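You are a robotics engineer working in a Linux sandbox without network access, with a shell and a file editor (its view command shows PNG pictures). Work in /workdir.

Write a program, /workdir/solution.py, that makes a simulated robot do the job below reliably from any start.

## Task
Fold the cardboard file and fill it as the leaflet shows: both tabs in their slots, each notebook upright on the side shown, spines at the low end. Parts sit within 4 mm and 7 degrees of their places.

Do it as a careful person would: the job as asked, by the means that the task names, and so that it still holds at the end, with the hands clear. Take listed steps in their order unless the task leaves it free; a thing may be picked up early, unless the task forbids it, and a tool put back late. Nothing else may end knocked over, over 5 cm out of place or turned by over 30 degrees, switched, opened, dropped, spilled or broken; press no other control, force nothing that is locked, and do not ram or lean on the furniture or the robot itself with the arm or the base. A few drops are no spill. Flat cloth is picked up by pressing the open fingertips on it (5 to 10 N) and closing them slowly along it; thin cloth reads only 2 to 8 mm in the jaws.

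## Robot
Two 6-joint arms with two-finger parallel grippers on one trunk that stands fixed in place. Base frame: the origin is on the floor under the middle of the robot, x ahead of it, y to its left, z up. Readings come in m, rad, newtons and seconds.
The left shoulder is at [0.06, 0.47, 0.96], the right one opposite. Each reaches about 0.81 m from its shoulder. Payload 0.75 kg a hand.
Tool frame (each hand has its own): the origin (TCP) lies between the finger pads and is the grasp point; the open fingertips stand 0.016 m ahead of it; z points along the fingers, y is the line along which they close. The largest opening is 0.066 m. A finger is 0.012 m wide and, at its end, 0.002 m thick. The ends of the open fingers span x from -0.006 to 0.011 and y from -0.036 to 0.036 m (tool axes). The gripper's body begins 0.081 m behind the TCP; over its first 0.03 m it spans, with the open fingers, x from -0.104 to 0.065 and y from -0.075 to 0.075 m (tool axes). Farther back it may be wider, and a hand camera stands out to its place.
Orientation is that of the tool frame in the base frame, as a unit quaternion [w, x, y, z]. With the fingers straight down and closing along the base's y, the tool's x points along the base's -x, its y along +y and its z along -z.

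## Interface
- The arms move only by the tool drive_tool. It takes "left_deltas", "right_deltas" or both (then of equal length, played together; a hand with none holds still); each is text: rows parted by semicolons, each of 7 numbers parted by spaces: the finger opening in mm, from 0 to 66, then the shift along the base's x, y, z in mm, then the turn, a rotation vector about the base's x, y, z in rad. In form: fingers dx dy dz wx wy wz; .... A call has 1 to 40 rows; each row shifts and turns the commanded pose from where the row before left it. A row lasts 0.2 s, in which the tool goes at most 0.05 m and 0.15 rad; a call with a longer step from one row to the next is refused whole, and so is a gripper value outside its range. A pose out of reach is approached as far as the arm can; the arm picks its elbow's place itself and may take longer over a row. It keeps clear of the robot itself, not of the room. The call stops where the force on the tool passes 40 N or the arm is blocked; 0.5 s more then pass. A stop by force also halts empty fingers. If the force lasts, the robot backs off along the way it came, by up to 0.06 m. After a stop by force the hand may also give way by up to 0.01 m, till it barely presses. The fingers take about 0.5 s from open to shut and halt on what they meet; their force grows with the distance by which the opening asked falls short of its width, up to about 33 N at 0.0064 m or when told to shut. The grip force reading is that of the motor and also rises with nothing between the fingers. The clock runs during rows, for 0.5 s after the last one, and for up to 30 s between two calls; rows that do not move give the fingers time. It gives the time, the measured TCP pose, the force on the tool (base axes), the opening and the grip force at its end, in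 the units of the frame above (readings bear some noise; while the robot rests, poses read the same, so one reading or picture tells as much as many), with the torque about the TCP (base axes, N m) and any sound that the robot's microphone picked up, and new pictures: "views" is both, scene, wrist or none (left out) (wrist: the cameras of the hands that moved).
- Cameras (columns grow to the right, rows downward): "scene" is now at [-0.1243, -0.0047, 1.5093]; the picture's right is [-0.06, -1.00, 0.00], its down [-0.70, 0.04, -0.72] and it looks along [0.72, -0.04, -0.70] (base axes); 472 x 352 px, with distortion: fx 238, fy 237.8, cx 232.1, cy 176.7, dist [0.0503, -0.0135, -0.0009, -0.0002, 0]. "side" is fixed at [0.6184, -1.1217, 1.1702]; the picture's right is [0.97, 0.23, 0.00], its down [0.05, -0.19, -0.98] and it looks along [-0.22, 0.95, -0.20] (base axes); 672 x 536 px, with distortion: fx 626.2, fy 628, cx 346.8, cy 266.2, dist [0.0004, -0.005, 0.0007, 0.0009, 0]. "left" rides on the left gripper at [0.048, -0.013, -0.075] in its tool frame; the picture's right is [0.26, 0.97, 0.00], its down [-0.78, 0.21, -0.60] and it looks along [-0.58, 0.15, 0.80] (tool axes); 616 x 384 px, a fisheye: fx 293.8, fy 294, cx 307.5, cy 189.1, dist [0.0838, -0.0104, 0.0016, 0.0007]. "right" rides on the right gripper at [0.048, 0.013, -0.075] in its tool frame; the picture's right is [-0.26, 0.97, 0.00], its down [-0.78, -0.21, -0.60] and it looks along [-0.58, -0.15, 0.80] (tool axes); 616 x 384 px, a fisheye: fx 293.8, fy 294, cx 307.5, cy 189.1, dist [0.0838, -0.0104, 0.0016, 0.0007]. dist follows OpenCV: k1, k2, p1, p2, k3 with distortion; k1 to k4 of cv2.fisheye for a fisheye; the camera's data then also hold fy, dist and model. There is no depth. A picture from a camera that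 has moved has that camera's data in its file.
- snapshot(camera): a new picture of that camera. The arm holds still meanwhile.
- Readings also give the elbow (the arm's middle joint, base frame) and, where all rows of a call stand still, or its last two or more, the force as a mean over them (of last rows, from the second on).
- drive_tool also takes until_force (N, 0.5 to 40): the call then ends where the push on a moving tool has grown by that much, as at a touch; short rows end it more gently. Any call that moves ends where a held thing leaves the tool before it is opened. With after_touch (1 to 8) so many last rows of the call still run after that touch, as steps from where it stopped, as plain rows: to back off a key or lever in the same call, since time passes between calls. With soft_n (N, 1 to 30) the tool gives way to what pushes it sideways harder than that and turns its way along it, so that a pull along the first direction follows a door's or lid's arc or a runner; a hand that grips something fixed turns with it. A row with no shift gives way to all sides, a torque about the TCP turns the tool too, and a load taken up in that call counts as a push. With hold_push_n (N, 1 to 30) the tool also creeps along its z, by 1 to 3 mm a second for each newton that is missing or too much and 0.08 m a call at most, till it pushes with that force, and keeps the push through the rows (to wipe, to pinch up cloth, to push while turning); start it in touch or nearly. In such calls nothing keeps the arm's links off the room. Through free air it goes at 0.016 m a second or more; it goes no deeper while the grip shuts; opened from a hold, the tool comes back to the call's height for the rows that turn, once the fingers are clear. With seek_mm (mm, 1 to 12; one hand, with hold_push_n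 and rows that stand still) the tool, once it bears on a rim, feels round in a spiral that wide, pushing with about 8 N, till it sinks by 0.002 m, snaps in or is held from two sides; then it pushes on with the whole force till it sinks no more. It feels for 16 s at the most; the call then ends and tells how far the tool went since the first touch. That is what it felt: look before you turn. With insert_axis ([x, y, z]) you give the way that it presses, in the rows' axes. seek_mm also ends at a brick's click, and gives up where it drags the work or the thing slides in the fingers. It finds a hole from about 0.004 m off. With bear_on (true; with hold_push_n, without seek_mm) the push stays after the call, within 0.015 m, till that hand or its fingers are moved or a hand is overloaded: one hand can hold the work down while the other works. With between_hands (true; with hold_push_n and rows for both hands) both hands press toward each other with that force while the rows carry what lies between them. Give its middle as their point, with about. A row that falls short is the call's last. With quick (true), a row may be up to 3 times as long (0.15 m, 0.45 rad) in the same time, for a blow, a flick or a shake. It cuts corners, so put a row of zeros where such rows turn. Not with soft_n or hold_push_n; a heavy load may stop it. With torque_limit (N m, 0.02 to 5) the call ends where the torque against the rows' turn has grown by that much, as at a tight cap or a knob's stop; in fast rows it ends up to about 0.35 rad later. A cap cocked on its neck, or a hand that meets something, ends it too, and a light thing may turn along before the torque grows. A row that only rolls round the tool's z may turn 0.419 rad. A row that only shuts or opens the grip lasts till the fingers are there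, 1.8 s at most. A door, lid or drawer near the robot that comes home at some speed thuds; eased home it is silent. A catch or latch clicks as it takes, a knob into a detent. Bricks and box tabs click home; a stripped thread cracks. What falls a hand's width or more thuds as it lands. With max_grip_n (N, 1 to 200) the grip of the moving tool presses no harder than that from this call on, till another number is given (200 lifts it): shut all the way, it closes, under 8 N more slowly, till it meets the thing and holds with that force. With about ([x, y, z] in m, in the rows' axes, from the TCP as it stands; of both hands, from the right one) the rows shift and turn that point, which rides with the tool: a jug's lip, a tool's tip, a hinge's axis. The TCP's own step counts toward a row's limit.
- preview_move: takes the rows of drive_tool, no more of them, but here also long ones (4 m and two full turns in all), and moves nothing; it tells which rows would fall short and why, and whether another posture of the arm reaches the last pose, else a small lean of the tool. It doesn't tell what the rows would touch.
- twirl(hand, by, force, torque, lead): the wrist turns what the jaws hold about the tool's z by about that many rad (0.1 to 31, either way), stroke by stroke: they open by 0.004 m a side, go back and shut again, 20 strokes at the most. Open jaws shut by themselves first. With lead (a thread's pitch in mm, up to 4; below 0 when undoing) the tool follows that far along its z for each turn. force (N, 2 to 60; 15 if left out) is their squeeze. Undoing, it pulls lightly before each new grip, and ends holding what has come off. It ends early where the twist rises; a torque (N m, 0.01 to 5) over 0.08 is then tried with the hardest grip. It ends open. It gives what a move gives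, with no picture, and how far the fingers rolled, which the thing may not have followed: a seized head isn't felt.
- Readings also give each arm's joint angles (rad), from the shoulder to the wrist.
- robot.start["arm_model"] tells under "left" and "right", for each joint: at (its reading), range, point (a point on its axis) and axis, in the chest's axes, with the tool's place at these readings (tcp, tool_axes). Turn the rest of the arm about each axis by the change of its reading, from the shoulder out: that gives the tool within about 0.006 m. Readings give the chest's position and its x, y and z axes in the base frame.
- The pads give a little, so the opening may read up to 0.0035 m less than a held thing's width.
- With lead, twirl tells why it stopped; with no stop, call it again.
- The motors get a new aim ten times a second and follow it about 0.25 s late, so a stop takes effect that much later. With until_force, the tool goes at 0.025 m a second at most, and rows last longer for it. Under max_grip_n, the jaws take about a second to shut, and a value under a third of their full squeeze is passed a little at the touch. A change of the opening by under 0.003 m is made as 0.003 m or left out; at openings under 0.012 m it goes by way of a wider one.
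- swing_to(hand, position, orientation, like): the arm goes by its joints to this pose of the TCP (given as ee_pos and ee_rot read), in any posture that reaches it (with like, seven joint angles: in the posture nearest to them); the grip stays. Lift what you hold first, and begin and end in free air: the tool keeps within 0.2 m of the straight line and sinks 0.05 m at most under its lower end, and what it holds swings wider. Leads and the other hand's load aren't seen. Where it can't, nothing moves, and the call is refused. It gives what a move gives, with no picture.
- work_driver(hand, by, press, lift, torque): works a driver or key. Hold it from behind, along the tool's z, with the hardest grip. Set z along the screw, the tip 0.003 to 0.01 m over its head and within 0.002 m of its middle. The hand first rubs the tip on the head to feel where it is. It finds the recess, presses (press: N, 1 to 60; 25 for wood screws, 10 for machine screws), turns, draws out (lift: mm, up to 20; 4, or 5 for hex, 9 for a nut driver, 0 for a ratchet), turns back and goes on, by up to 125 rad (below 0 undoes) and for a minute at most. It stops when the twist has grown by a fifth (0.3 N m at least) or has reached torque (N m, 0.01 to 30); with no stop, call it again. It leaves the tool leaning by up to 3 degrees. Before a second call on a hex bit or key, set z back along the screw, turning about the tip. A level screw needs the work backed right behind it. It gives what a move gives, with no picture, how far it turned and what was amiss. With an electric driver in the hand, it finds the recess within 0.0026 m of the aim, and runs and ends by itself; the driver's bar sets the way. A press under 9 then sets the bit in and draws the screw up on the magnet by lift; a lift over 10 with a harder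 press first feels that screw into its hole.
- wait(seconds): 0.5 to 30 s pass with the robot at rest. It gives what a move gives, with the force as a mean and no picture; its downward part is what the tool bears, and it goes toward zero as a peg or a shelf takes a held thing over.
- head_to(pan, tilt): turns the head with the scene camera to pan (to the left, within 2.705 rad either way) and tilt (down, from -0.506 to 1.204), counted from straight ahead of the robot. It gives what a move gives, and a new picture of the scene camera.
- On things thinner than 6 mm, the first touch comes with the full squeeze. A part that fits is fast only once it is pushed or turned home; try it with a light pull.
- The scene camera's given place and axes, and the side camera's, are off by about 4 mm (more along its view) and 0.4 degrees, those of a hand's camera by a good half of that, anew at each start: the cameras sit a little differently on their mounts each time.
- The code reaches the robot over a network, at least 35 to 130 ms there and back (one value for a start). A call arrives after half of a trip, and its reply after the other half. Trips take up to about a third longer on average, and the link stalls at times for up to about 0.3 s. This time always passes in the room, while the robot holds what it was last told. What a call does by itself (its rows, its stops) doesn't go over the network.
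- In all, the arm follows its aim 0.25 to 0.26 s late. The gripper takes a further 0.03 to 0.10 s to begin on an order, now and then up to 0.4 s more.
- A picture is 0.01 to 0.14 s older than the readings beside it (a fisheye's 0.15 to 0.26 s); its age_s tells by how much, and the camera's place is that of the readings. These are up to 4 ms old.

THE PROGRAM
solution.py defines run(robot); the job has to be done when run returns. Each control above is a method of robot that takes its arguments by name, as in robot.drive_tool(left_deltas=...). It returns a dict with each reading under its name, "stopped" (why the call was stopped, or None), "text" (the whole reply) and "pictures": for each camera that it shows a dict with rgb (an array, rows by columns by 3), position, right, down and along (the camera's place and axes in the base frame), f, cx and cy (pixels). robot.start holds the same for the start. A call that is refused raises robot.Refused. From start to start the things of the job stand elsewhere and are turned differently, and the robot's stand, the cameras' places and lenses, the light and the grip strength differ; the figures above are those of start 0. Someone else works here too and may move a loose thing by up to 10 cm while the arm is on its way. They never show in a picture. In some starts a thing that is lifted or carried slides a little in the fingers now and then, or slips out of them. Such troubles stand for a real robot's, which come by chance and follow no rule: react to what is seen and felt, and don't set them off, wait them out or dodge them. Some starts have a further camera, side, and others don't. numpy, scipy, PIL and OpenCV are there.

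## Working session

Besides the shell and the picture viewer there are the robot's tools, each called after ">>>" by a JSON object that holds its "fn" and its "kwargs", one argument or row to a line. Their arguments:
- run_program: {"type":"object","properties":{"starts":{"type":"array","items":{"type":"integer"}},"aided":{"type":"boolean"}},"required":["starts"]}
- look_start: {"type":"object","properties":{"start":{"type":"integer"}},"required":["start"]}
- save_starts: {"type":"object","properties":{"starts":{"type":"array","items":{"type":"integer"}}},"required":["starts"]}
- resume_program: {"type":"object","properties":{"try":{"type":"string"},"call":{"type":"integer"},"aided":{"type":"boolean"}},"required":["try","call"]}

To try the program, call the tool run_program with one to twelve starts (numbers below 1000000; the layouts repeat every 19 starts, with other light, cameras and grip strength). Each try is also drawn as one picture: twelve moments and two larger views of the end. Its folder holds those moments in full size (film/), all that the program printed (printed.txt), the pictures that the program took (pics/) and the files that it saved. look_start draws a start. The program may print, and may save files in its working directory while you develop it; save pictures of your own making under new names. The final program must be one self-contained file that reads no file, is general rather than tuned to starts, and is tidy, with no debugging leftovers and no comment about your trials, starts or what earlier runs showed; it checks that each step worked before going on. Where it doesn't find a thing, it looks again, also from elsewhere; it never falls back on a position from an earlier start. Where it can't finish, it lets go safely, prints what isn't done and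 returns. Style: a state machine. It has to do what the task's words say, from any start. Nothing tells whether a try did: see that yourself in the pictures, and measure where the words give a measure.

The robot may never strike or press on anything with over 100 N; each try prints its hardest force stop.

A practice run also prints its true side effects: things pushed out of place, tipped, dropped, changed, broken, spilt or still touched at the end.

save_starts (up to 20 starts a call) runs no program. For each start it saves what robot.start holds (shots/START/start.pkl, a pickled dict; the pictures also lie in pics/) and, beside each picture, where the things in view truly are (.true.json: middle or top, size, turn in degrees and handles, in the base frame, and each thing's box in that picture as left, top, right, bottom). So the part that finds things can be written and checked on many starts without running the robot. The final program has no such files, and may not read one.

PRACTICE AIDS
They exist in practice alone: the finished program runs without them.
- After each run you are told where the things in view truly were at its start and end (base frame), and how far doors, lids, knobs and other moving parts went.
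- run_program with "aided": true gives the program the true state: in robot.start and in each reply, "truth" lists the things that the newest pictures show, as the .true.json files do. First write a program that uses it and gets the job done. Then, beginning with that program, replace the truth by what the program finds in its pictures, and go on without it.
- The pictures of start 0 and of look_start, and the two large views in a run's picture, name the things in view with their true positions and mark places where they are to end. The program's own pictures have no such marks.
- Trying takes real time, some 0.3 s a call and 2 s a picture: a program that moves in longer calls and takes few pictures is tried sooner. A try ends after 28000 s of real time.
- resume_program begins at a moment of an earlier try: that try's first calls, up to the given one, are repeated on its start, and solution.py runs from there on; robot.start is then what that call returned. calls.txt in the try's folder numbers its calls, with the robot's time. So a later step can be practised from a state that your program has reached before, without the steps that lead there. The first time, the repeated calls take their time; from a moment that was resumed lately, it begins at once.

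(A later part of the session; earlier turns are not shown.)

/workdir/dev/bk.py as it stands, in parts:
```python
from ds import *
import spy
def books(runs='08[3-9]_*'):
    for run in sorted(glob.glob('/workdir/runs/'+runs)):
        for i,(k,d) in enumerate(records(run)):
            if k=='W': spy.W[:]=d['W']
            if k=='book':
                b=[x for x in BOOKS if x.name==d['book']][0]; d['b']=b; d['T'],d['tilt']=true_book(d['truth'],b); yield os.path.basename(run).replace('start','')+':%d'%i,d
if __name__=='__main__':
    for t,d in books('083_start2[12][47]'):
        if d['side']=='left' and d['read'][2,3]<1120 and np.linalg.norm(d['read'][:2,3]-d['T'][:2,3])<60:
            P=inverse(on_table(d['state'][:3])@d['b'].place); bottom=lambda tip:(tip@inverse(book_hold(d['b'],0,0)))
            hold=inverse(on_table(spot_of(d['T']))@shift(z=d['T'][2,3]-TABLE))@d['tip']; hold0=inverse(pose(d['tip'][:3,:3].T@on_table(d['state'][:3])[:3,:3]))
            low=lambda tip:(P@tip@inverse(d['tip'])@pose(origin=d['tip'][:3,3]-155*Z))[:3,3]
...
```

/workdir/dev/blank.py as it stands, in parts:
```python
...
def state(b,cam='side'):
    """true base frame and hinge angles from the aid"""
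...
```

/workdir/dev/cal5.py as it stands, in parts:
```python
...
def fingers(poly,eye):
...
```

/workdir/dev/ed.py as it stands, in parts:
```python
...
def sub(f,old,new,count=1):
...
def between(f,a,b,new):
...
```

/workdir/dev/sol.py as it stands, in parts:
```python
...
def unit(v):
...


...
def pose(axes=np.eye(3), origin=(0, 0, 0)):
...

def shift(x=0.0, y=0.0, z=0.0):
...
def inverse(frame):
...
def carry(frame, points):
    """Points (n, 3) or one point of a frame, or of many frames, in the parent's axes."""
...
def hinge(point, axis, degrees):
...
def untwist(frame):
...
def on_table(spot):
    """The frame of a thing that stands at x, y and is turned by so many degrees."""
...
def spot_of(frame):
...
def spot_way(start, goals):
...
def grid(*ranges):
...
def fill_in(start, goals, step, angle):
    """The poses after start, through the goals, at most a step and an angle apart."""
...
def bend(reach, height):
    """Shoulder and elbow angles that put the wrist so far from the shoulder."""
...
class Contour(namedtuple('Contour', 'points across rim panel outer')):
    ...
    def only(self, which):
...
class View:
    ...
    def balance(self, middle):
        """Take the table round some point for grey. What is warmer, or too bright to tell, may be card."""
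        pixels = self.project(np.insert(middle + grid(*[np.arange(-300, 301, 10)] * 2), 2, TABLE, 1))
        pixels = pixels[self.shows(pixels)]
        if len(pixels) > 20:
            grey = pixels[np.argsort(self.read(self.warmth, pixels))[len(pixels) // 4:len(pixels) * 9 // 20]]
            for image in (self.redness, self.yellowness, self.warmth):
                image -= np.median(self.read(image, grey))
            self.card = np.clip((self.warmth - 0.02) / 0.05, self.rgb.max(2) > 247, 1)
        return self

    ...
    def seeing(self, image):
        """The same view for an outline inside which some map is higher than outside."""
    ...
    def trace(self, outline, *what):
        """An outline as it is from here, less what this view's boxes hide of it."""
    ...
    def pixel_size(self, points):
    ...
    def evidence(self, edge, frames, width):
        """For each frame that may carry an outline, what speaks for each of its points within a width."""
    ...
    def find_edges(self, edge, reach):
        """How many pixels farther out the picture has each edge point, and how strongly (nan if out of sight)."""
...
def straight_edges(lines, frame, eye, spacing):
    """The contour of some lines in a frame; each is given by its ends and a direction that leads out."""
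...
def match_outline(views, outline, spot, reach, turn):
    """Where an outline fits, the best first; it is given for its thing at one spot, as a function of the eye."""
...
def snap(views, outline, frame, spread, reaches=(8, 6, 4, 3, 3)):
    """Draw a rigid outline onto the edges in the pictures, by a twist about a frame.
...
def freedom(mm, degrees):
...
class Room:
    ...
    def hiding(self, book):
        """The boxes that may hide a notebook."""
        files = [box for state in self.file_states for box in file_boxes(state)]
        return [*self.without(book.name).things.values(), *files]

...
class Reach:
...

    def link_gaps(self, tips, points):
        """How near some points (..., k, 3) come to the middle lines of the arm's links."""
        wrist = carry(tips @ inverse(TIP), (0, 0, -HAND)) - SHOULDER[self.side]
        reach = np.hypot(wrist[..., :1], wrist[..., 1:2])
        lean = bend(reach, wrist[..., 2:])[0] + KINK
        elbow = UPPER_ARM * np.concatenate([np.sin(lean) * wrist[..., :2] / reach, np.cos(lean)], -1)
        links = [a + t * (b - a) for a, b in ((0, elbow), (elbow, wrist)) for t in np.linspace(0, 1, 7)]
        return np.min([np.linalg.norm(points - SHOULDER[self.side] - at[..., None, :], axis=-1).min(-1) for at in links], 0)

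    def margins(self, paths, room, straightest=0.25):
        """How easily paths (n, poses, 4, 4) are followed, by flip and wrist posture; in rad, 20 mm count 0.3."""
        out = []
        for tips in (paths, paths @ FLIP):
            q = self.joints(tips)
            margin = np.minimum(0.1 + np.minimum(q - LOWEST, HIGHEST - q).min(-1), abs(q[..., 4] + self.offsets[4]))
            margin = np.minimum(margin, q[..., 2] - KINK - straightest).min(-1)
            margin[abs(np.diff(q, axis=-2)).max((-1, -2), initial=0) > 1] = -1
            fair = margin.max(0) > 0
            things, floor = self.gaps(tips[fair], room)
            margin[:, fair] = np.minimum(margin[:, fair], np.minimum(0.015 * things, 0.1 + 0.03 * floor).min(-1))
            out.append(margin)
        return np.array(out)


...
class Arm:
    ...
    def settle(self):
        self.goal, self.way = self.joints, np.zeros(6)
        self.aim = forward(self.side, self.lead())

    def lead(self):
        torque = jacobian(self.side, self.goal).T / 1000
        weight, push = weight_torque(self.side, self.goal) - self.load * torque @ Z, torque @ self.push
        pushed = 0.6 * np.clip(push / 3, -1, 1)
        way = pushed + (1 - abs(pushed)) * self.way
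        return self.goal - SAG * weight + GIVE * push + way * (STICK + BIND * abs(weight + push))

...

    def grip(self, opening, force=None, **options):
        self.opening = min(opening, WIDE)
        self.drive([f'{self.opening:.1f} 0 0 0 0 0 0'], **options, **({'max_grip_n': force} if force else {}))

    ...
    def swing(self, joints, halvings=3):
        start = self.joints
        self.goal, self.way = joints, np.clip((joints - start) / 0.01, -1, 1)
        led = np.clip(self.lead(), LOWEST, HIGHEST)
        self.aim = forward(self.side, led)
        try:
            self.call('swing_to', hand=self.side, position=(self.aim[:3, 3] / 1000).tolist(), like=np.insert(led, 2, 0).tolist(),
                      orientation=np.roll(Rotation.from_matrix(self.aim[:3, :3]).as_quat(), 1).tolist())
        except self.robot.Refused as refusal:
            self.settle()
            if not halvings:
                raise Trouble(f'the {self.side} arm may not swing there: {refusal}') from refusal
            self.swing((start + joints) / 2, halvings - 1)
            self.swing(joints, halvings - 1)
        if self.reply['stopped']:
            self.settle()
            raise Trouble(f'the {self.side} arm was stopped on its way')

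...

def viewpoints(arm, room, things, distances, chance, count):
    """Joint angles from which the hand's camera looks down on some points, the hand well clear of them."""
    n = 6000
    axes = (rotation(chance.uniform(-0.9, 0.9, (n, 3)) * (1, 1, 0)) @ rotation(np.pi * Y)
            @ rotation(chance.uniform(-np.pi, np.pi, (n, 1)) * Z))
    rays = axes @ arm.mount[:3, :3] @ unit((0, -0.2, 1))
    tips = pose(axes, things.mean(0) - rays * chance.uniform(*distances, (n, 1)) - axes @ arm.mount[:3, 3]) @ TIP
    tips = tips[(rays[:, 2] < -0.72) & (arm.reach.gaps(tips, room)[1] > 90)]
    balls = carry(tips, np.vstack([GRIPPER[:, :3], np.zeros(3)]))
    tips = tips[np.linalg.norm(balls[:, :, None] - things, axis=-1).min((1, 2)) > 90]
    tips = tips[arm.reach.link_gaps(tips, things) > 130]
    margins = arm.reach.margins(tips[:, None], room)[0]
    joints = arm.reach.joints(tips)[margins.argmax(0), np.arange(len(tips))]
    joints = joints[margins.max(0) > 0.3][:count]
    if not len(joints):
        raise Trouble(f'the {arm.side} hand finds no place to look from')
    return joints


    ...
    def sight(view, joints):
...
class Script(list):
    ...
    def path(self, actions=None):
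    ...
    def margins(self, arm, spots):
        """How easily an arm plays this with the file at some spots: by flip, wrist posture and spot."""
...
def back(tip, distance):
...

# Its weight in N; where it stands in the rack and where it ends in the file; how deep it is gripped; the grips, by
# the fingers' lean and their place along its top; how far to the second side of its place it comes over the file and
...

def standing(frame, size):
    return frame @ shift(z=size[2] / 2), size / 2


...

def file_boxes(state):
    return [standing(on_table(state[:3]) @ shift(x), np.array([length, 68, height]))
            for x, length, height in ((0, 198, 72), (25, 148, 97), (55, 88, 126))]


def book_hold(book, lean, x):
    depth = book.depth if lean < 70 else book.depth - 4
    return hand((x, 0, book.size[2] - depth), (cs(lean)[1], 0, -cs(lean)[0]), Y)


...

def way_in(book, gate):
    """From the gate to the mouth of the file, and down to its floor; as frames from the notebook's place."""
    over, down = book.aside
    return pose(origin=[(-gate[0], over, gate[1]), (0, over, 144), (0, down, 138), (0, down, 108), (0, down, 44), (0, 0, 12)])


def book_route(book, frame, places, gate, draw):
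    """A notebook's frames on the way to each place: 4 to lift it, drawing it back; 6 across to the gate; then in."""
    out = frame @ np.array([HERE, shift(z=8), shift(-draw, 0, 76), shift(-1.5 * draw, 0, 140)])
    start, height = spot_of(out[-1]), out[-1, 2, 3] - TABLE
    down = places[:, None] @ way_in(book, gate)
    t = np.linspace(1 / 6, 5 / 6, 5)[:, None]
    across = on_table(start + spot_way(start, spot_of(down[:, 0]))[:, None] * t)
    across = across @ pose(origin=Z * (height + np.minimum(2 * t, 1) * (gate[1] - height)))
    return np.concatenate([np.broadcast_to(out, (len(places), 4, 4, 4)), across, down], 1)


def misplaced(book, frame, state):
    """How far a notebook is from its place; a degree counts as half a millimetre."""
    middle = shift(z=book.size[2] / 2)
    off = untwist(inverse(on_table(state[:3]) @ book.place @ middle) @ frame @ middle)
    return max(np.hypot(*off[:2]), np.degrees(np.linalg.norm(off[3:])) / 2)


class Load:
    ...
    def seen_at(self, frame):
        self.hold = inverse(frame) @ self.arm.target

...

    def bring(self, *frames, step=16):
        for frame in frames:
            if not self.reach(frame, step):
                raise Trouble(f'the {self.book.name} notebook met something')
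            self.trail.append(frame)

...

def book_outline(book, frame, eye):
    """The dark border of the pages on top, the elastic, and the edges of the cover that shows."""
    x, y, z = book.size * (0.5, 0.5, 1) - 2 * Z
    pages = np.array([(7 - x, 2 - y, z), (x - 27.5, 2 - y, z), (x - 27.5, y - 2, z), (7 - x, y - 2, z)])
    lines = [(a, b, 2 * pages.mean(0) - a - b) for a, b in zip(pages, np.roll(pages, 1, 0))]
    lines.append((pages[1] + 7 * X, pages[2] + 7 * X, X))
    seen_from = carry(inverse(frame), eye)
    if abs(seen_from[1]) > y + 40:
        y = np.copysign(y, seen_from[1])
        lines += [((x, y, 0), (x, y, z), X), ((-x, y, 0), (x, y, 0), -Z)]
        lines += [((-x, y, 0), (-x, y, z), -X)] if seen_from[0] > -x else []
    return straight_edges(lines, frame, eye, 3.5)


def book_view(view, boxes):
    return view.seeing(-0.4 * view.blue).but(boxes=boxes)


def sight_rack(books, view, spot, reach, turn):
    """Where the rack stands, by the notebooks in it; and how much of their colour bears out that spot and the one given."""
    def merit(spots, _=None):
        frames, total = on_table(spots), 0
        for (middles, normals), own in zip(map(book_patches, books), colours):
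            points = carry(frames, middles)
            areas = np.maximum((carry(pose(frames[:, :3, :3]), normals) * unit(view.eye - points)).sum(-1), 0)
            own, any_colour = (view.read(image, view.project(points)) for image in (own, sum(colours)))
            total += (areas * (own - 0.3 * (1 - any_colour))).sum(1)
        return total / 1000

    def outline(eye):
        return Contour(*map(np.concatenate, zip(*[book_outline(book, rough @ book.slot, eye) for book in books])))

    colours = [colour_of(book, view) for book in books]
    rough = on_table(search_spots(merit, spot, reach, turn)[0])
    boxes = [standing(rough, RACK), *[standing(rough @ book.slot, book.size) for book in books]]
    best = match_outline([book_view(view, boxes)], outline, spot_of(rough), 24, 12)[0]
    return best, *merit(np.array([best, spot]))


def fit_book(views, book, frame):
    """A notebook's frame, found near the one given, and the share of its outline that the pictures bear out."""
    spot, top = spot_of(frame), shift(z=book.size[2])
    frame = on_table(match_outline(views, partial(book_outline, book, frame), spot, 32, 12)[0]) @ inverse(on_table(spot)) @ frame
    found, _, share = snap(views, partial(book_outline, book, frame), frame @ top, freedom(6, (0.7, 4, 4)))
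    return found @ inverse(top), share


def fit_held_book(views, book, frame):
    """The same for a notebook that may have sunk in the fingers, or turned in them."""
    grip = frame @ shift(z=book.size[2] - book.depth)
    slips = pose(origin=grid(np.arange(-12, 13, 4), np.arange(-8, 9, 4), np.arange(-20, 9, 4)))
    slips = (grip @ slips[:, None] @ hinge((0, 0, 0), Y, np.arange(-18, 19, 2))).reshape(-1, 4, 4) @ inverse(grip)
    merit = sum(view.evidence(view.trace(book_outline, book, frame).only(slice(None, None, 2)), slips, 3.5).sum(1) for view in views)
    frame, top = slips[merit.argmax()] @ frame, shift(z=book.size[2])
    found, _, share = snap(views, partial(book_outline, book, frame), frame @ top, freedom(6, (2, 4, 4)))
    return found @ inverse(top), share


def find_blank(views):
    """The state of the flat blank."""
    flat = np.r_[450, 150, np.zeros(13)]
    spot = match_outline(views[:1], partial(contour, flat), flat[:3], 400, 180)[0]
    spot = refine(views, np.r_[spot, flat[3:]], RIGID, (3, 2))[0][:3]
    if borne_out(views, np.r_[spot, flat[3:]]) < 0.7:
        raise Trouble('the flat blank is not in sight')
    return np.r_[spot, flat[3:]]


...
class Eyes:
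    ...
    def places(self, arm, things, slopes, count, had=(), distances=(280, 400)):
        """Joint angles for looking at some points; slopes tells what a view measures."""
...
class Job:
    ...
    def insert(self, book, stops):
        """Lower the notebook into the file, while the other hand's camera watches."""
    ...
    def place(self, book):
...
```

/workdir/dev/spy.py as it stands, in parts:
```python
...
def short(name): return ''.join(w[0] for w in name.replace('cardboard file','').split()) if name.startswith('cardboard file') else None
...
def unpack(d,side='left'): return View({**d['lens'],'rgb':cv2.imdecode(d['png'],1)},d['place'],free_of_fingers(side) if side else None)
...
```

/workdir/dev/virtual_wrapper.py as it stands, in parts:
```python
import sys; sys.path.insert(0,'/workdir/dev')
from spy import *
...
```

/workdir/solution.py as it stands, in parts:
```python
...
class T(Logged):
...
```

>>> {"fn": "run_program", "kwargs": {
  "starts": [213,214],
  "aided": true
}}

```text
start 213: the program ran to its end; ended at 105 s after 54 calls; force stops 0; side effects: mf large is still touched; picture: runs/086_start213/film.png
truly, at the start (base frame, m): cardboard file middle [0.415, 0.301, 0.741], turned -108.0 degrees; orange notebook middle [0.38, -0.111, 0.842], turned -25.0 degrees; green notebook middle [0.349, -0.176, 0.855], turned -25.0 degrees; notebook rack middle [0.364, -0.143, 0.775], turned -115.0 degrees; cardboard file tall inner wall middle [0.325, 0.031, 0.741], turned to -0.0 degrees (shut 90.0, open 0.0); cardboard file tall wall top middle [0.345, 0.091, 0.741], turned to -0.0 degrees (shut 90.0, open 0.0); cardboard file first side middle [0.334, 0.316, 0.741], turned to -0.0 degrees (shut 90.0, open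 0.0); cardboard file first side tall ear middle [0.296, 0.227, 0.741], turned to 0.0 degrees (shut 90.0, open 0.0); cardboard file tall outer wall middle [0.365, 0.151, 0.741], turned to 0.0 degrees (shut 90.0, open 0.0); cardboard file first side low ear middle [0.394, 0.421, 0.741], turned to 0.0 degrees (shut 90.0, open 0.0); cardboard file second side middle [0.489, 0.264, 0.741], turned to -0.0 degrees (shut 90.0, open 0.0); cardboard file low outer wall middle [0.455, 0.421, 0.741], turned to 0.0 degrees (shut 90.0, open 0.0); cardboard file second side tall ear middle [0.466, 0.17, 0.741], turned to 0.0 degrees (shut 90.0, open 0.0); cardboard file second side low ear middle [0.505, 0.384, 0.741], turned to 0.0 degrees (shut 90.0, open 0.0); cardboard file low wall top middle [0.466, 0.452, 0.741], turned to -0.0 degrees (shut 90.0, open 0.0); cardboard file low inner wall middle [0.476, 0.482, 0.741], turned to -0.0 degrees (shut 90.0, open 0.0)
truly, at the end (base frame, m): cardboard file middle [0.415, 0.301, 0.741], turned -108.0 degrees; orange notebook middle [0.45, -0.007, 0.843], turned -24.0 degrees; green notebook middle [0.482, -0.041, 0.953], turned -24.0 degrees; notebook rack middle [0.434, -0.042, 0.775], turned -114.0 degrees; cardboard file tall inner wall middle [0.325, 0.031, 0.741], turned to -0.0 degrees (shut 90.0, open 0.0); cardboard file tall wall top middle [0.345, 0.091, 0.741], turned to -0.0 degrees (shut 90.0, open 0.0); cardboard file second side tall ear middle [0.466, 0.17, 0.741], turned to 0.0 degrees (shut 90.0, open 0.0); cardboard file tall outer wall middle [0.365, 0.151, 0.741], turned to 0.0 degrees (shut 90.0, open 0.0); cardboard file low wall top middle [0.466, 0.452, 0.741], turned to -0.0 degrees (shut 90.0, open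 0.0); cardboard file low inner wall middle [0.476, 0.482, 0.741], turned to -0.0 degrees (shut 90.0, open 0.0); cardboard file low outer wall middle [0.455, 0.421, 0.741], turned to 0.0 degrees (shut 90.0, open 0.0); cardboard file first side low ear middle [0.394, 0.421, 0.741], turned to 0.0 degrees (shut 90.0, open 0.0); cardboard file second side low ear middle [0.505, 0.384, 0.741], turned to 0.0 degrees (shut 90.0, open 0.0); file leaflet middle [0.697, 0.23, 0.873], turned -87.0 degrees; cardboard file first side middle [0.334, 0.316, 0.741], turned to -0.0 degrees (shut 90.0, open 0.0); cardboard file second side middle [0.489, 0.264, 0.741], turned to -0.0 degrees (shut 90.0, open 0.0)
truly, parts that move: cardboard file tall inner wall turns from 90 (shut) to 0 (open) degrees: -0 at the start, -0 to -0 on the way, -0 at the end; cardboard file tall wall top turns from 90 (shut) to 0 (open) degrees: -0 at the start, -0 to -0 on the way, -0 at the end; cardboard file first side turns from 90 (shut) to 0 (open) degrees: -0 at the start, -0 to -0 on the way, -0 at the end; cardboard file first side tall ear turns from 90 (shut) to 0 (open) degrees: 0 at the start, 0 to 0 on the way, 0 at the end; cardboard file tall outer wall turns from 90 (shut) to 0 (open) degrees: 0 at the start, 0 to 0 on the way, 0 at the end; cardboard file first side low ear turns from 90 (shut) to 0 (open) degrees: 0 at the start, 0 to 0 on the way, 0 at the end; cardboard file second side turns from 90 (shut) to 0 (open) degrees: -0 at the start, -0 to -0 on the way, -0 at the end; cardboard file low outer wall turns from 90 (shut) to 0 (open) degrees: 0 at the start, 0 to 0 on the way, 0 at the end

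start 214: the program ran to its end; ended at 121 s after 66 calls; force stops 0; side effects: mf large is still touched; mf large does not stay where it was left; picture: runs/086_start214/film.png
truly, at the start (base frame, m): cardboard file middle [0.419, 0.108, 0.741], turned -96.0 degrees; orange notebook middle [0.377, -0.295, 0.842], turned -5.0 degrees; green notebook middle [0.371, -0.367, 0.855], turned -5.0 degrees; cardboard file first side tall ear middle [0.319, 0.01, 0.741], turned to 0.0 degrees (shut 90.0, open 0.0); cardboard file first side middle [0.337, 0.104, 0.741], turned to -0.0 degrees (shut 90.0, open 0.0); cardboard file tall outer wall middle [0.403, -0.049, 0.741], turned to 0.0 degrees (shut 90.0, open 0.0); cardboard file second side middle [0.499, 0.088, 0.741], turned to -0.0 degrees (shut 90.0, open 0.0); cardboard file second side tall ear middle [0.498, -0.008, 0.741], turned to 0.0 degrees (shut 90.0, open 0.0); cardboard file tall wall top middle [0.397, -0.113, 0.741], turned to -0.0 degrees (shut 90.0, open 0.0); cardboard file first side low ear middle [0.372, 0.22, 0.741], turned to 0.0 degrees (shut 90.0, open 0.0); cardboard file low outer wall middle [0.432, 0.234, 0.741], turned to 0.0 degrees (shut 90.0, open 0.0); cardboard file second side low ear middle [0.488, 0.209, 0.741], turned to 0.0 degrees (shut 90.0, open 0.0); notebook rack middle [0.374, -0.331, 0.775], turned -95.0 degrees; cardboard file tall inner wall middle [0.391, -0.175, 0.741], turned to -0.0 degrees (shut 90.0, open 0.0); cardboard file low wall top middle [0.435, 0.266, 0.741], turned to -0.0 degrees (shut 90.0, open 0.0); cardboard file low inner wall middle [0.438, 0.297, 0.741], turned to -0.0 degrees (shut 90.0, open 0.0)
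truly, at the end (base frame, m): cardboard file middle [0.419, 0.108, 0.741], turned -96.0 degrees; orange notebook middle [0.38, -0.291, 0.842], turned 0.0 degrees; green notebook middle [0.687, -0.262, 0.97], turned -4.0 degrees; teal t-shirt middle [0.813, -0.386, 0.776], its own corners (two of the hem, then the upper outer ends) [[0.734, -0.39, 0.745], [0.806, -0.382, 0.745], [0.862, -0.484, 0.745], [0.758, -0.309, 0.745]], the middle of its top edge [0.897, -0.409, 0.749], 20% lying open; returns basket middle [0.81, -0.395, 0.76], turned -90.0 degrees; file leaflet middle [0.715, 0.017, 0.873], turned -100.0 degrees; cardboard file low inner wall middle [0.438, 0.297, 0.741], turned to -0.0 degrees (shut 90.0, open 0.0); cardboard file low wall top middle [0.435, 0.266, 0.741], turned to -0.0 degrees (shut 90.0, open 0.0); notebook rack middle [0.379, -0.326, 0.775], turned -91.0 degrees; cardboard file tall inner wall middle [0.391, -0.175, 0.741], turned to -0.0 degrees (shut 90.0, open 0.0); cardboard file low outer wall middle [0.432, 0.234, 0.741], turned to 0.0 degrees (shut 90.0, open 0.0)
truly, parts that move: cardboard file first side tall ear turns from 90 (shut) to 0 (open) degrees: 0 at the start, 0 to 0 on the way, 0 at the end; cardboard file first side turns from 90 (shut) to 0 (open) degrees: -0 at the start, -0 to -0 on the way, -0 at the end; cardboard file tall outer wall turns from 90 (shut) to 0 (open) degrees: 0 at the start, 0 to 0 on the way, 0 at the end; cardboard file second side turns from 90 (shut) to 0 (open) degrees: -0 at the start, -0 to -0 on the way, -0 at the end; cardboard file second side tall ear turns from 90 (shut) to 0 (open) degrees: 0 at the start, 0 to 0 on the way, 0 at the end; cardboard file tall wall top turns from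 90 (shut) to 0 (open) degrees: -0 at the start, -0 to -0 on the way, -0 at the end; cardboard file first side low ear turns from 90 (shut) to 0 (open) degrees: 0 at the start, 0 to 0 on the way, 0 at the end; cardboard file low outer wall turns from 90 (shut) to 0 (open) degrees: 0 at the start, 0 to 0 on the way, 0 at the end
```

```bash
cd /workdir && cut -c1-330 runs/086_start21[34]/out.txt
```

```text
   green r2 true tilt 0.0 err 7.9,12.9,-4.7 yaw 0.6 seen 0.8,0.6  
lift True 0.7060902286669096
r0 427.3888751215825
r 520 tau2 10.3 down: -12 up: -42/1 -57/0 -61/-10 -61/-25 -58/-44 True
r 570 tau2 11.6 down: -12 up: -45/3 -60/2 -63/-9 -73/-14 -68/-34 True
r 600 tau2 12.4 down: -10 up: -43/3 -57/2 -70/0 -68/-17 -74/-25 -73/-42 True
r 620 tau2 13.0 down: -45 up: -75/-1 -90/-0 -101/-4 -114/-6 -127/-8 -142/-8 False
END begin STOP the arm was blocked; the commanded pose is now the sim 105 real 141 cpu 30
   green r2 true tilt 0.0 err -4.0,-5.0,-0.6 yaw -0.1 seen 0.5,0.0  
lift True 0.525557468722753
r0 324.4800371121592
r 520 tau2 8.8 down: -9 up: -41/2 -56/1 -59/-10 -57/-27 -59/-41 True
r 570 tau2 10.1 down: -13 up: -44/1 -58/-0 -63/-11 -66/-23 -65/-39 True
r 600 tau2 10.9 down: -20 up: -51/1 -65/0 -71/-9 -69/-26 -69/-41 True
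r 620 tau2 11.4 down: -17 up: -49/1 -63/1 -74/-3 -72/-20 -71/-36 True
r 640 tau2 11.9 down: -18 up: -48/0 -63/-0 -73/-5 -71/-21 -72/-35 True
r 660 tau2 12.4 down: -16 up: -48/1 -62/1 -75/-2 -89/-3 -103/-3 -117/-5 -131/-6 -145/-6 False
END begin STOP the arm was blocked; the commanded pose is now the sim 120 real 151 cpu 30
```

```bash
cd /workdir && cp -r src dev/src_086 && cat > dev/nb.py <<'E'
from bk import *
DYE={'orange':np.array([1,0,-1.3])/300,'green':np.array([-1,1,-0.2])/110}
G=dict(t=2,i=2,sp=7,e0=27.5,e1=20.5,r=4)
def lines_of(book,frame,eye):
    x,y,z=book.size*(.5,.5,1); ex,ey,ez=carry(inverse(frame),eye); s=np.sign(ey); t,i=G['t'],G['i']; e0,e1=x-G['e0'],x-G['e1']; L={}
    L['near']=((7-x,s*(y-t),z),(e0,s*(y-t),z),Z-s*Y)
    if ez>z+40:
        w=y-t
        L['far']=((7-x,-s*w,z-i),(e0,-s*w,z-i),s*Y)
        L['sp']=((G['sp']-x,-w,z-1),(G['sp']-x,w,z-1),X)
        L['te0']=((e0,-w,z),(e0,w,z),-X); L['te1']=((e1,-w,z),(e1,w,z),X)
    if abs(ey)>y+30:
        L['bot']=((-x,s*y,0),(x,s*y,0),-Z)
        L['foreV' if ex>x else 'foreH']=((x,s*(y-t*(ex>x)),0),(x,s*(y-t*(ex>x)),z),X-s*Y)
        L['e0']=((e0,s*y,0),(e0,s*y,z),X); L['e1']=((e1,s*y,0),(e1,s*y,z),-X)
    r=G['r']; sight=unit((ex+x,ey,0)); out=np.array([-abs(sight[1]),s*sight[0],0]); c=np.array([r-x,np.sign(out[1])*(y-r),0])+r*out
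    L['spineV' if ex<-x else 'spineH']=(c,c+z*Z,out)
    return L
def outline(book,frame,eye): return straight_edges(list(lines_of(book,frame,eye).values()),frame,eye,3.5)
def dyed(v,book,boxes): return v.seeing(gaussian_filter(v.rgb@DYE[book.name].astype(np.float32),0.6)).but(boxes=boxes)
if __name__=='__main__':
    R={}; E=[]
    for t,d in books('083_*'):
        if len(d['views'])<2 or d['tilt']>1.5: continue
        b=d['b']; hard=d['boxes'][:-4]; V=[dyed(unpack(p,d['side']),b,hard) for p in d['views']]; T=d['T']; top=shift(z=b.size[2]/2)
        F,sl,share=snap(V,partial(outline,b,T),T@top,freedom(6,(2,2,3))); F=F@inverse(top)
        E.append((d['side'][0],b.name[0],d['held'],t[4:7],*untwist(inverse(T@top)@F@top)*(1,1,1,57.3,57.3,57.3),share))
        for v in V:
            for k,l in lines_of(b,F,v.eye).items():
                e=v.but(boxes=d['boxes']).trace(lambda eye:straight_edges([l],F,eye,3.5))
                if len(e.points)<3: continue
                m,pk=v.find_edges(e,3); g=pk>.25
                if g.sum()>2: R.setdefault((k,b.name[0]),[]).append((np.median((m*v.pixel_size(e.points))[g]),np.median(pk[g]),g.sum()/np.isfinite(pk).sum()))
    np.set_printoptions(precision=2)
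    for k in sorted(R): a=np.array(R[k]); print(k,len(a),'mm',np.percentile(a[:,0],(15,50,85)),'peak',np.median(a[:,1]).round(2),'found',a[:,2].mean().round(2))
    for key in sorted({e[:4] for e in E}):
        a=np.array([e[4:] for e in E if e[:4]==key]); print(key,len(a),'mean',a.mean(0),'sd',a.std(0)[:6])
E
python3 dev/nb.py
```

```text
('bot', 'g') 20 mm [-1.16 -0.19  0.  ] peak 0.82 found 0.96
('bot', 'o') 47 mm [-0.39  0.    0.  ] peak 0.76 found 0.99
('e0', 'g') 38 mm [-0.88  0.    0.33] peak 0.54 found 0.87
('e0', 'o') 155 mm [-0.32  0.25  0.49] peak 0.69 found 0.96
('e1', 'g') 35 mm [-1.41 -0.65 -0.31] peak 0.52 found 0.86
('e1', 'o') 154 mm [-1.16 -0.32  0.  ] peak 0.7 found 0.96
('far', 'g') 30 mm [0.   0.   0.27] peak 0.92 found 1.0
('far', 'o') 111 mm [0.   0.   0.25] peak 0.84 found 1.0
('foreH', 'g') 8 mm [-2.17 -1.17 -0.66] peak 0.87 found 0.78
('foreH', 'o') 43 mm [-1.48 -1.15 -0.79] peak 0.8 found 1.0
('foreV', 'g') 12 mm [-1.1  -0.29  0.13] peak 0.9 found 1.0
('foreV', 'o') 90 mm [-1.31 -0.87  0.  ] peak 0.65 found 1.0
('near', 'g') 30 mm [0.   0.   0.22] peak 0.96 found 1.0
('near', 'o') 119 mm [0.   0.   0.27] peak 0.88 found 0.99
('sp', 'g') 23 mm [-0.42 -0.21  0.14] peak 0.98 found 1.0
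('sp', 'o') 62 mm [-0.25  0.    0.2 ] peak 0.92 found 1.0
('spineH', 'g') 25 mm [0.   0.25 0.69] peak 0.81 found 0.99
('spineH', 'o') 119 mm [0.   0.   0.38] peak 0.75 found 0.99
('spineV', 'g') 8 mm [0.   0.19 0.64] peak 0.86 found 0.99
('spineV', 'o') 13 mm [0.   0.4  0.58] peak 0.59 found 0.87
('te0', 'g') 30 mm [-0.5  0.   0.4] peak 0.7 found 1.0
('te0', 'o') 78 mm [-0.22  0.    0.51] peak 0.4 found 0.92
('te1', 'g') 30 mm [-0.17  0.24  0.56] peak 0.71 found 1.0
('te1', 'o') 84 mm [0.14 0.52 0.87] peak 0.39 found 0.93
('l', 'g', False, '224') 1 mean [ 1.22  1.1  -0.37 -0.29  0.51 -0.06  0.59] sd [0. 0. 0. 0. 0. 0.]
('l', 'g', True, '213') 2 mean [-0.86 -1.31  0.23 -1.01  0.18 -0.04  0.74] sd [0.36 0.44 0.34 0.34 0.27 0.15]
('l', 'g', True, '214') 1 mean [ 1.79  1.44  1.86 -0.68  1.17  0.16  0.79] sd [0. 0. 0. 0. 0. 0.]
('l', 'g', True, '224') 2 mean [-1.46 -0.52 -3.4  -0.57  0.32  0.02  0.76] sd [2.   0.83 2.37 0.26 0.65 0.42]
('l', 'o', False, '213') 6 mean [-1.05 -0.38  0.71  0.08  0.3  -0.01  0.83] sd [0.88 0.76 0.53 0.28 0.21 0.27]
('l', 'o', False, '214') 11 mean [-0.05  0.84 -0.21  0.1   0.74 -0.43  0.79] sd [0.65 0.89 1.04 0.19 0.44 0.53]
('l', 'o', False, '217') 15 mean [ 0.37 -0.01 -1.48 -0.16  0.23  0.08  0.81] sd [0.54 0.58 0.45 0.36 0.25 0.3 ]
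('l', 'o', False, '224') 14 mean [ 0.71  1.02  0.01  0.02  0.5  -0.63  0.76] sd [0.6  0.7  0.56 0.36 0.25 0.7 ]
('l', 'o', True, '213') 2 mean [ 0.07 -0.06  0.37 -0.42 -0.5   0.09  0.82] sd [0.1  0.52 1.31 0.09 0.09 0.  ]
('l', 'o', True, '214') 6 mean [ 0.47 -0.16 -1.24 -0.47  0.32 -0.93  0.83] sd [1.12 0.87 2.01 0.83 0.44 0.66]
('l', 'o', True, '217') 5 mean [-0.03 -0.09 -1.99  0.06  0.73  0.17  0.77] sd [0.71 0.57 1.5  0.81 0.8  0.33]
('l', 'o', True, '224') 6 mean [ 0.32 -0.08 -1.6  -0.26  0.28 -0.84  0.76] sd [0.83 0.81 1.83 0.33 0.83 0.45]
('r', 'g', False, '213') 1 mean [ 0.27  0.83 -1.45  0.35  0.33  0.07  0.84] sd [0. 0. 0. 0. 0. 0.]
('r', 'g', False, '214') 3 mean [ 0.15 -0.19 -1.22 -0.33  0.02 -0.46  0.84] sd [0.81 0.59 0.3  0.15 0.06 0.27]
('r', 'g', False, '217') 4 mean [ 0.2   1.11 -0.38  0.67 -0.11  0.33  0.61] sd [2.84 2.9  1.81 1.62 0.86 0.37]
('r', 'g', False, '224') 3 mean [ 2.4  -0.29 -1.33 -0.02  0.12 -0.4   0.81] sd [0.68 0.69 0.61 0.11 0.33 0.21]
('r', 'o', False, '213') 1 mean [ 0.25  0.95 -2.38 -0.01 -0.01 -0.13  0.78] sd [0. 0. 0. 0. 0. 0.]
('r', 'o', False, '214') 3 mean [ 0.71 -0.31 -0.57 -0.09  0.08 -0.14  0.88] sd [0.21 1.31 0.32 0.56 0.27 0.25]
('r', 'o', False, '217') 3 mean [-0.1   0.24  0.28  0.27  0.34 -0.32  0.8 ] sd [0.81 0.72 0.65 0.49 0.16 0.37]
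('r', 'o', False, '224') 4 mean [ 0.98 -0.87 -1.25  0.16  0.07 -0.06  0.82] sd [0.81 0.57 0.26 0.28 0.08 0.27]
```

```bash
cd /workdir && python3 - <<'E'
import sys; sys.path.insert(0,'/workdir/dev')
from ed import *
# ---- view: saturated things are no card
sub('40_view',"""            self.card = np.clip((self.warmth - 0.02) / 0.05, self.rgb.max(2) > 247, 1)
""","""            self.card = np.clip((self.warmth - 0.02) / 0.05, self.rgb.max(2) > 247, 1) * (self.redness < 0.33)
            self.warmth = np.minimum(self.warmth, 0.33)
""")
sub('40_view','What is warmer, or too bright to tell, may be card.','What is a little warmer, or too bright to tell, may be card.')
# ---- room
between('50_room',"    def link_gaps(","    def margins(",'''    def elbow_and_wrist(self, tips):
        """Where they are, from the shoulder."""
        wrist = carry(tips @ inverse(TIP), (0, 0, -HAND)) - SHOULDER[self.side]
        reach = np.hypot(wrist[..., :1], wrist[..., 1:2])
        lean = bend(reach, wrist[..., 2:])[0] + KINK
        return UPPER_ARM * np.concatenate([np.sin(lean) * wrist[..., :2] / reach, np.cos(lean)], -1), wrist

    def link_gaps(self, tips, points):
        """How near some points (..., k, 3) come to the middle lines of the arm's links."""
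        elbow, wrist = self.elbow_and_wrist(tips)
        links = [a + t * (b - a) for a, b in ((0, elbow), (elbow, wrist)) for t in np.linspace(0, 1, 7)]
        return np.min([np.linalg.norm(points - SHOULDER[self.side] - at[..., None, :], axis=-1).min(-1) for at in links], 0)

    def spare_torque(self, tips, load):
        """How many N m more the shoulder could raise, with a load in the fingers."""
        elbow, wrist = self.elbow_and_wrist(inverse(self.stand) @ tips)
        grip = carry(inverse(self.stand) @ tips, (0, 0, -8)) - SHOULDER[self.side]
        moment = 8.4 * elbow + 9.5 * wrist + (3 + load) * grip
        return 12.3 - (moment[..., :2] * unit(wrist[..., :2])).sum(-1) / 1000

''')
sub('50_room',"        files = [box for state in self.file_states for box in file_boxes(state)]","        files = [(on_table(state[:3]) @ frame, half) for state in self.file_states for frame, half in FILE_BOXES]")
# ---- arm
sub('55_arm',"""        self.goal, self.way = self.joints, np.zeros(6)
""","""        self.goal, self.way, self.bias = self.joints, np.zeros(6), np.zeros(6)
""")
sub('55_arm',"return self.goal - SAG * weight","return self.goal + self.bias - SAG * weight")
sub('55_arm',"self.goal, self.way = joints, np.clip((joints - start) / 0.01, -1, 1)","self.goal, self.way, self.bias = joints, np.clip((joints - start) / 0.01, -1, 1), np.zeros(6)")
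sub('55_arm',"    def grip(self, opening",'''    def trim(self, before):
        """From now on aim off by what the joints fall short; those at rest since before may have to be turned back."""
        miss = self.goal - self.joints
        way = self.way * np.where(miss * np.sign(self.way) < -0.001, 0.4, 1) + miss / STICK
        self.way = np.where(abs(self.goal - before) < 0.003, np.clip(way, -1, 1), self.way)
        self.bias = np.clip(self.bias + miss * (abs(self.way) == 1), -0.02, 0.02)

    def grip(self, opening''')
# ---- calibration: flatter views on request
sub('57_cal',"def viewpoints(arm, room, things, distances, chance, count):","def viewpoints(arm, room, things, distances, chance, count, steep=0.72):")
sub('57_cal',"(rays[:, 2] < -0.72)","(rays[:, 2] < -steep)")
# ---- books
between('65_books',"# Its weight in N","def standing(",'''# Its weight in N; its redness and yellowness; the mix of red, green and blue in which it stands out; where it stands in
# the rack and where it ends in the file; how deep it is gripped; the grips, by the fingers' lean and their place along
# its top; how far to the second side of its place it comes over the file and goes down; and the gates it may come
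# through: so far behind its place and so high.
Book = namedtuple('Book', 'name size weight tint mix slot place depth grips aside gates')
BOOKS = (Book('orange', np.array([150, 22, 185]), 4.8, (0.4, 0.4), (0.85, 0, -1.1), shift(0, 36, 10), shift(0, -14.5, CARD),
              30, ((0, 0), (15, 3), (30, 2), (75, -16), (88, -14), (60, -22)), (7, 7), ((0, 160),)),
         Book('green', np.array([155, 24, 210]), 6.1, (-0.2, 0.2), (-2.3, 2.3, -0.45), shift(0, -36, 10), shift(0, 14, CARD),
              21, ((0, 0), (15, 3), (30, 5), (45, 5), (60, 3), (72, 0), (82, -5)), (12, -1), ((0, 212), (185, 156))))


def ways_to_load(book):
    return [(grip, gate, draw) for draw in (0, 60, 110, 160) for grip in book.grips for gate in book.gates]


''')
between('65_books',"def file_boxes(","def book_hold(",'''FILE_BOXES = [standing(shift(x), np.array([length, 68, height])) for x, length, height in ((0, 198, 72), (25, 148, 97), (55, 88, 126))]


''')
between('65_books',"def way_in(","def misplaced(",'''def way_in(book, gate):
    """From the gate to the mouth of the file, and down to its floor; as frames from the notebook's place."""
    over, down = book.aside
    return pose(origin=[(-gate[0], over, gate[1]), (0, over, 154), (0, down, 152), (0, down, 108), (0, down, 44), (0, 0, 24)])


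def book_route(book, frame, places, gate, draw):
    """A notebook's frames on the way to each place: 5 to lift it; 6 across to the gate; then in.

    Far out the shoulder cannot raise it, so it may first be drawn back along what it stands on.
    """
    out = frame @ pose(origin=[(0, 0, 0), (0, 0, 8), (-draw, 0, 8), (-draw, 0, 76), (-draw, 0, 140)])
    start, height = spot_of(out[-1]), out[-1, 2, 3] - TABLE
    down = places[:, None] @ way_in(book, gate)
    t = np.linspace(1 / 6, 5 / 6, 5)[:, None]
    across = on_table(start + spot_way(start, spot_of(down[:, 0]))[:, None] * t)
    across = across @ pose(origin=Z * (height + np.minimum(2 * t, 1) * (gate[1] - height)))
    return np.concatenate([np.broadcast_to(out, (len(places), 5, 4, 4)), across, down], 1)


''')
sub('65_books',"self.hold = inverse(frame) @ self.arm.target","self.hold = inverse(frame) @ self.arm.tip")
sub('65_books',"""    def bring(self, *frames""",'''    def lower(self, *frames):
        """The same in short steps, each corrected by what the one before fell short."""
        for frame in fill_in(self.frame, frames, 14, 1):
            before = self.arm.goal
            if not self.reach(frame, 5):
                return False
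            self.arm.trim(before)
        return True

    def bring(self, *frames''')
# ---- perception
between('68_survey',"def book_outline(","def sight_rack(",'''def book_outline(book, frame, eye):
    """The edges of the cover against the pages, the elastic and what lies behind, and of the elastic on the pages."""
    x, y, z = book.size * (0.5, 0.5, 1)
    seen_from = carry(inverse(frame), eye)
    s, pages, elastic = np.sign(seen_from[1]), y - 2, ((x - 27.3, X), (x - 20.1, -X))
    sight = unit((seen_from[0] + x, seen_from[1], 0))
    round_spine = s * np.array([-sight[1], sight[0], 0])
    spine = np.array([4 - x, np.copysign(y - 4, round_spine[1]), 0]) + 4 * round_spine
    lines = [((7 - x, s * pages, z), (x - 27, s * pages, z), Z - s * Y), (spine, spine + z * Z, round_spine)]
    if seen_from[2] > z + 40:
        lines.append(((7 - x, -s * pages, z - 2), (x - 27, -s * pages, z - 2), s * Y))
        lines += [((at, -pages, z - 0.5), (at, pages, z - 0.5), -out) for at, out in (*elastic, (7 - x, -X))]
    if abs(seen_from[1]) > y + 30:
        fore = np.array([x - 1, s * (pages if seen_from[0] > x else y), 0])
        lines += [(fore, fore + z * Z, X - s * Y), ((-x, s * y, 0), (x, s * y, 0), -Z)]
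        lines += [((at, s * y, 0), (at, s * y, z), out) for at, out in elastic]
    return straight_edges(lines, frame, eye, 3.5)


def book_view(view, book, boxes):
    return view.seeing(gaussian_filter(view.rgb @ np.float32(book.mix) / 255, 0.6)).but(boxes=boxes)


''')
sub('68_survey',"match_outline([book_view(view, boxes)], outline","match_outline([view.seeing(-0.4 * view.blue).but(boxes=boxes)], outline")
between('68_survey',"def fit_book(","def find_blank(",'''def fit_book(views, book, frame):
    """The frame of a notebook that stands near the one given."""
    frame = on_table(spot_of(frame)) @ shift(z=frame[2, 3] - TABLE)
    spot, middle = spot_of(frame), shift(z=book.size[2] / 2)
    frame = on_table(match_outline(views, partial(book_outline, book, frame), spot, 32, 12)[0]) @ inverse(on_table(spot)) @ frame
    return snap(views, partial(book_outline, book, frame), frame @ middle, freedom((6, 6, LIFT), (TILT, TILT, 4)))[0] @ inverse(middle)


LIFT, TILT = 0.3, 0.1


def fit_held_book(views, book, frame):
    """The same for a notebook that may have sunk in the fingers, or turned in them."""
    grip = shift(z=book.size[2] - book.depth)
    slips = pose(origin=grid(np.arange(-20, 21, 4), np.arange(-4, 5, 4), np.arange(-20, 9, 4)))
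    slips = (frame @ grip @ slips[:, None] @ hinge((0, 0, 0), Y, np.arange(-20, 21, 2))).reshape(-1, 4, 4) @ inverse(frame @ grip)
    merit = sum(view.evidence(view.trace(book_outline, book, frame).only(slice(None, None, 2)), slips, 3.5).sum(1) for view in views)
    frame = slips[merit.argmax()] @ frame
    return snap(views, partial(book_outline, book, frame), frame @ grip, freedom((6, 3, 4), (0.5, 4, 0.7)))[0] @ inverse(grip)


''')
E
sed -n 1,20p dev/ed.py; cat dev/ts.py | head -40; head -c 1500 dev/tf.py
```

```text
import sys
def sub(f,old,new,count=1):
    p='/workdir/src/'+f if not f.startswith('/') else f; s=open(p).read()
    assert s.count(old)>=1,(f,old[:60]); assert count==0 or s.count(old)==count,(f,old[:60],s.count(old)); open(p,'w').write(s.replace(old,new))
def between(f,a,b,new):
    p='/workdir/src/'+f if not f.startswith('/') else f; s=open(p).read(); i=s.index(a); j=s.index(b,i+1) if b else len(s); open(p,'w').write(s[:i]+new+s[j:])
from ds import *
from geo import truth
from multiprocessing import Pool
def sets(runs='0[6-9][0-9]_*',shots=True):
    S={}
    for t,d in dataset('scene',runs): S.setdefault(t.split(':')[0],[]).append(d)
    out=[(k,[unpack(d['view'],None) for d in ds[:3]],{t['name']:t for d in ds[:3] for t in d['truth']}) for k,ds in S.items()]
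    have={int(k.split('_')[1])%19 for k in S}
    for s in range(19):
        if shots and s not in have: p=pickle.load(open('/workdir/shots/%d/start.pkl'%s,'rb'))['pictures']['scene']; out.append(('shot_%d'%s,[View(p,camera_place(p))],truth(s)))
    return out
def one(x):
    k,views,T=x; t0=time.time(); views=[v.balance(np.array([450,150])) for v in views]; true=true_file(T,None)[0]
    st=np.r_[match_outline(views[:1],partial(contour,np.r_[450,150,np.zeros(13)]),np.array([450,150,0]),320,180)[0],np.zeros(12)]
    st=refine(views,st,np.r_[6,6,3,[1e-3]*12],(3,2))[0]; sh,fo=support(views,st).sum(1)
    txt='%-8s blank %s %.2f (%.0fs)'%(k,spot_way(true[:3],st[:3]).round(),fo/sh,time.time()-t0); room=Room(); t0=time.time()
    sp,m,_=sight_rack(BOOKS,views[0],np.array([550,-100,0]),320,180); t=T['green notebook']; txt+=' rack %s %.1f'%(spot_way(spot_of(on_table(np.r_[1000*np.array(t['centre'][:2]),t['yaw']])@shift(y=36)),sp).round(),m)
    for b in BOOKS: room.put(b,on_table(sp)@b.slot)
    room.things['rack']=standing(on_table(sp),RACK)
    txt+=' (%.0fs)'%(time.time()-t0); t0=time.time()
    F,q=find_leaflet(views); t=T.get('file leaflet'); txt+=' leaf %s %.2f (%.0fs)'%(spot_way(spot_of(on_table((*1000*np.array(t['centre'][:2]),t['yaw']))@shift(y=-96)),spot_of(F)).round() if t else '?',q,time.time()-t0)
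    room.things['leaflet']=(F@LEAFLET,LEAFLET_HALF); map_table(room,views,st)
    v=views[0]; im=cv2.resize(v.rgb,None,fx=1.1,fy=1.1)
    def draw(P,c):
        for x,y in v.project(P)*1.1: cv2.circle(im,(int(x),int(y)),1,c,-1)
    e=room.bare&~cv2.erode(room.bare.astype(np.uint8),np.ones((3,3)),borderValue=0).astype(bool); draw(np.insert(Room.CORNER+10*np.argwhere(e),2,TABLE,1),(255,0,255))
    for n,(f,h) in room.things.items():
        if n!='platform': g=grid(*[np.linspace(-1,1,11)]*3); draw(carry(f,g[((abs(g)==1).sum(1)>=2)&((g[:,2]==0)|(n[0]!='clutter'))|((n[0]=='clutter')&(g[:,2]==0)&((abs(g)==1).sum(1)==1))]*h),(255,0,0))
    return txt,caption(im,k),(k,st,room)
if __name__=='__main__':
    S=sets(*sys.argv[1:2]); S=S if len(sys.argv)>2 else list({int(x[0].split('_')[1])%19:x for x in S}.values())
    R=Pool(2).map(one,S,1); pickle.dump(R,open('/tmp/S.pkl','wb'))
    for r in R: print(r[0].replace('. ',' ').replace('.]',']').replace('  ',' '))
    sheet([r[1] for r in R[:12]],3)
from ds import *
from multiprocessing import Pool
def canon(st):
    st=st.copy()
    for e in (LOW,TALL): st[SLOT['top',e]]+=st[SLOT['inner',e]]; st[SLOT['inner',e]]=0
    return st
def diff(a,b): d=canon(a)-canon(b); d[2]=(d[2]+180)%360-180; return d
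def one(x):
    t,d=x; views=[unpack(p,d['side']).balance(d['expected'][:2]) for p in d['views']]; t0=time.time(); ex=d['expected']
    for f in FOLDS:
        if d['doing'].startswith(f.name.replace('the ','')) and t>'078': ex=altered(ex,f.result)
    be=np.r_[ex[:3],d['before'][3:]]
    guesses=[ex] if abs(ex-be).max()<1 else [ex,be]
    st,doubt,q=fit_file(views,guesses,24,9); wide=0
    if q<QW: st,doubt,q=fit_file(views,guesses,160,60); wide=1
    sh,fo=support(views,d['true']).sum(1)
    return t,d['doing'],st,d['true'],doubt,q,wide,time.time()-t0,fo/max(sh,1)
QW=0.75
TOL=np.array([4,4,1.5,4,12,12,4,12,12,4,6,9,6,10,9])
if __name__=='__main__':
    F=list(dataset('file',sys.argv[1]))[::int(sys.argv[2])]
    R=Pool(2).map(one,F,1); pickle.dump(R,open('/tmp/R.pkl','wb')); D=np.array([diff(r[2],r[3]) for r in R]); bad=(abs(D)>TOL).any(1)
    print(len(R),'bad',bad.sum(),'wide',sum(r[6] for r in R),'time %.1f'%np.mean([r[7] for r in R])); print([''.join(str(k)[:3] for k in n) for n in SLOT])
    print('med',np.median(D,0)); print('p90',np.percentile(abs(D),90,axis=0)); print('q',np.percentile([r[5] for r in R],[0,2,10,50,90])*100)
    for r,d,b in list(zip(R,D,bad)):
        if b and int(sys.argv[3] if len(sys.argv)>3 else 1)Traceback (most recent call last):
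  File "<stdin>", line 4, in <module>
  File "/workdir/dev/ed.py", line 3, in sub
    p='/workdir/src/'+f if not f.startswith('/') else f; s=open(p).read()
                                                           ~~~~^^^
FileNotFoundError: [Errno 2] No such file or directory: '/workdir/src/40_view'
```

```bash
cd /workdir && sed -i "s|p='/workdir/src/'+f if not|p='/workdir/src/'+f.removesuffix('.py')+'.py' if not|" dev/ed.py && d=$(ls -dt /tmp/bash_jobs.$UID/* | sed -n 2p); ls $d; grep -l "elbow_and_wrist" -r /tmp/bash_jobs.$UID/ 2>/dev/null | head
```

```text
pid
rc
stderr
stdout
waiter
```

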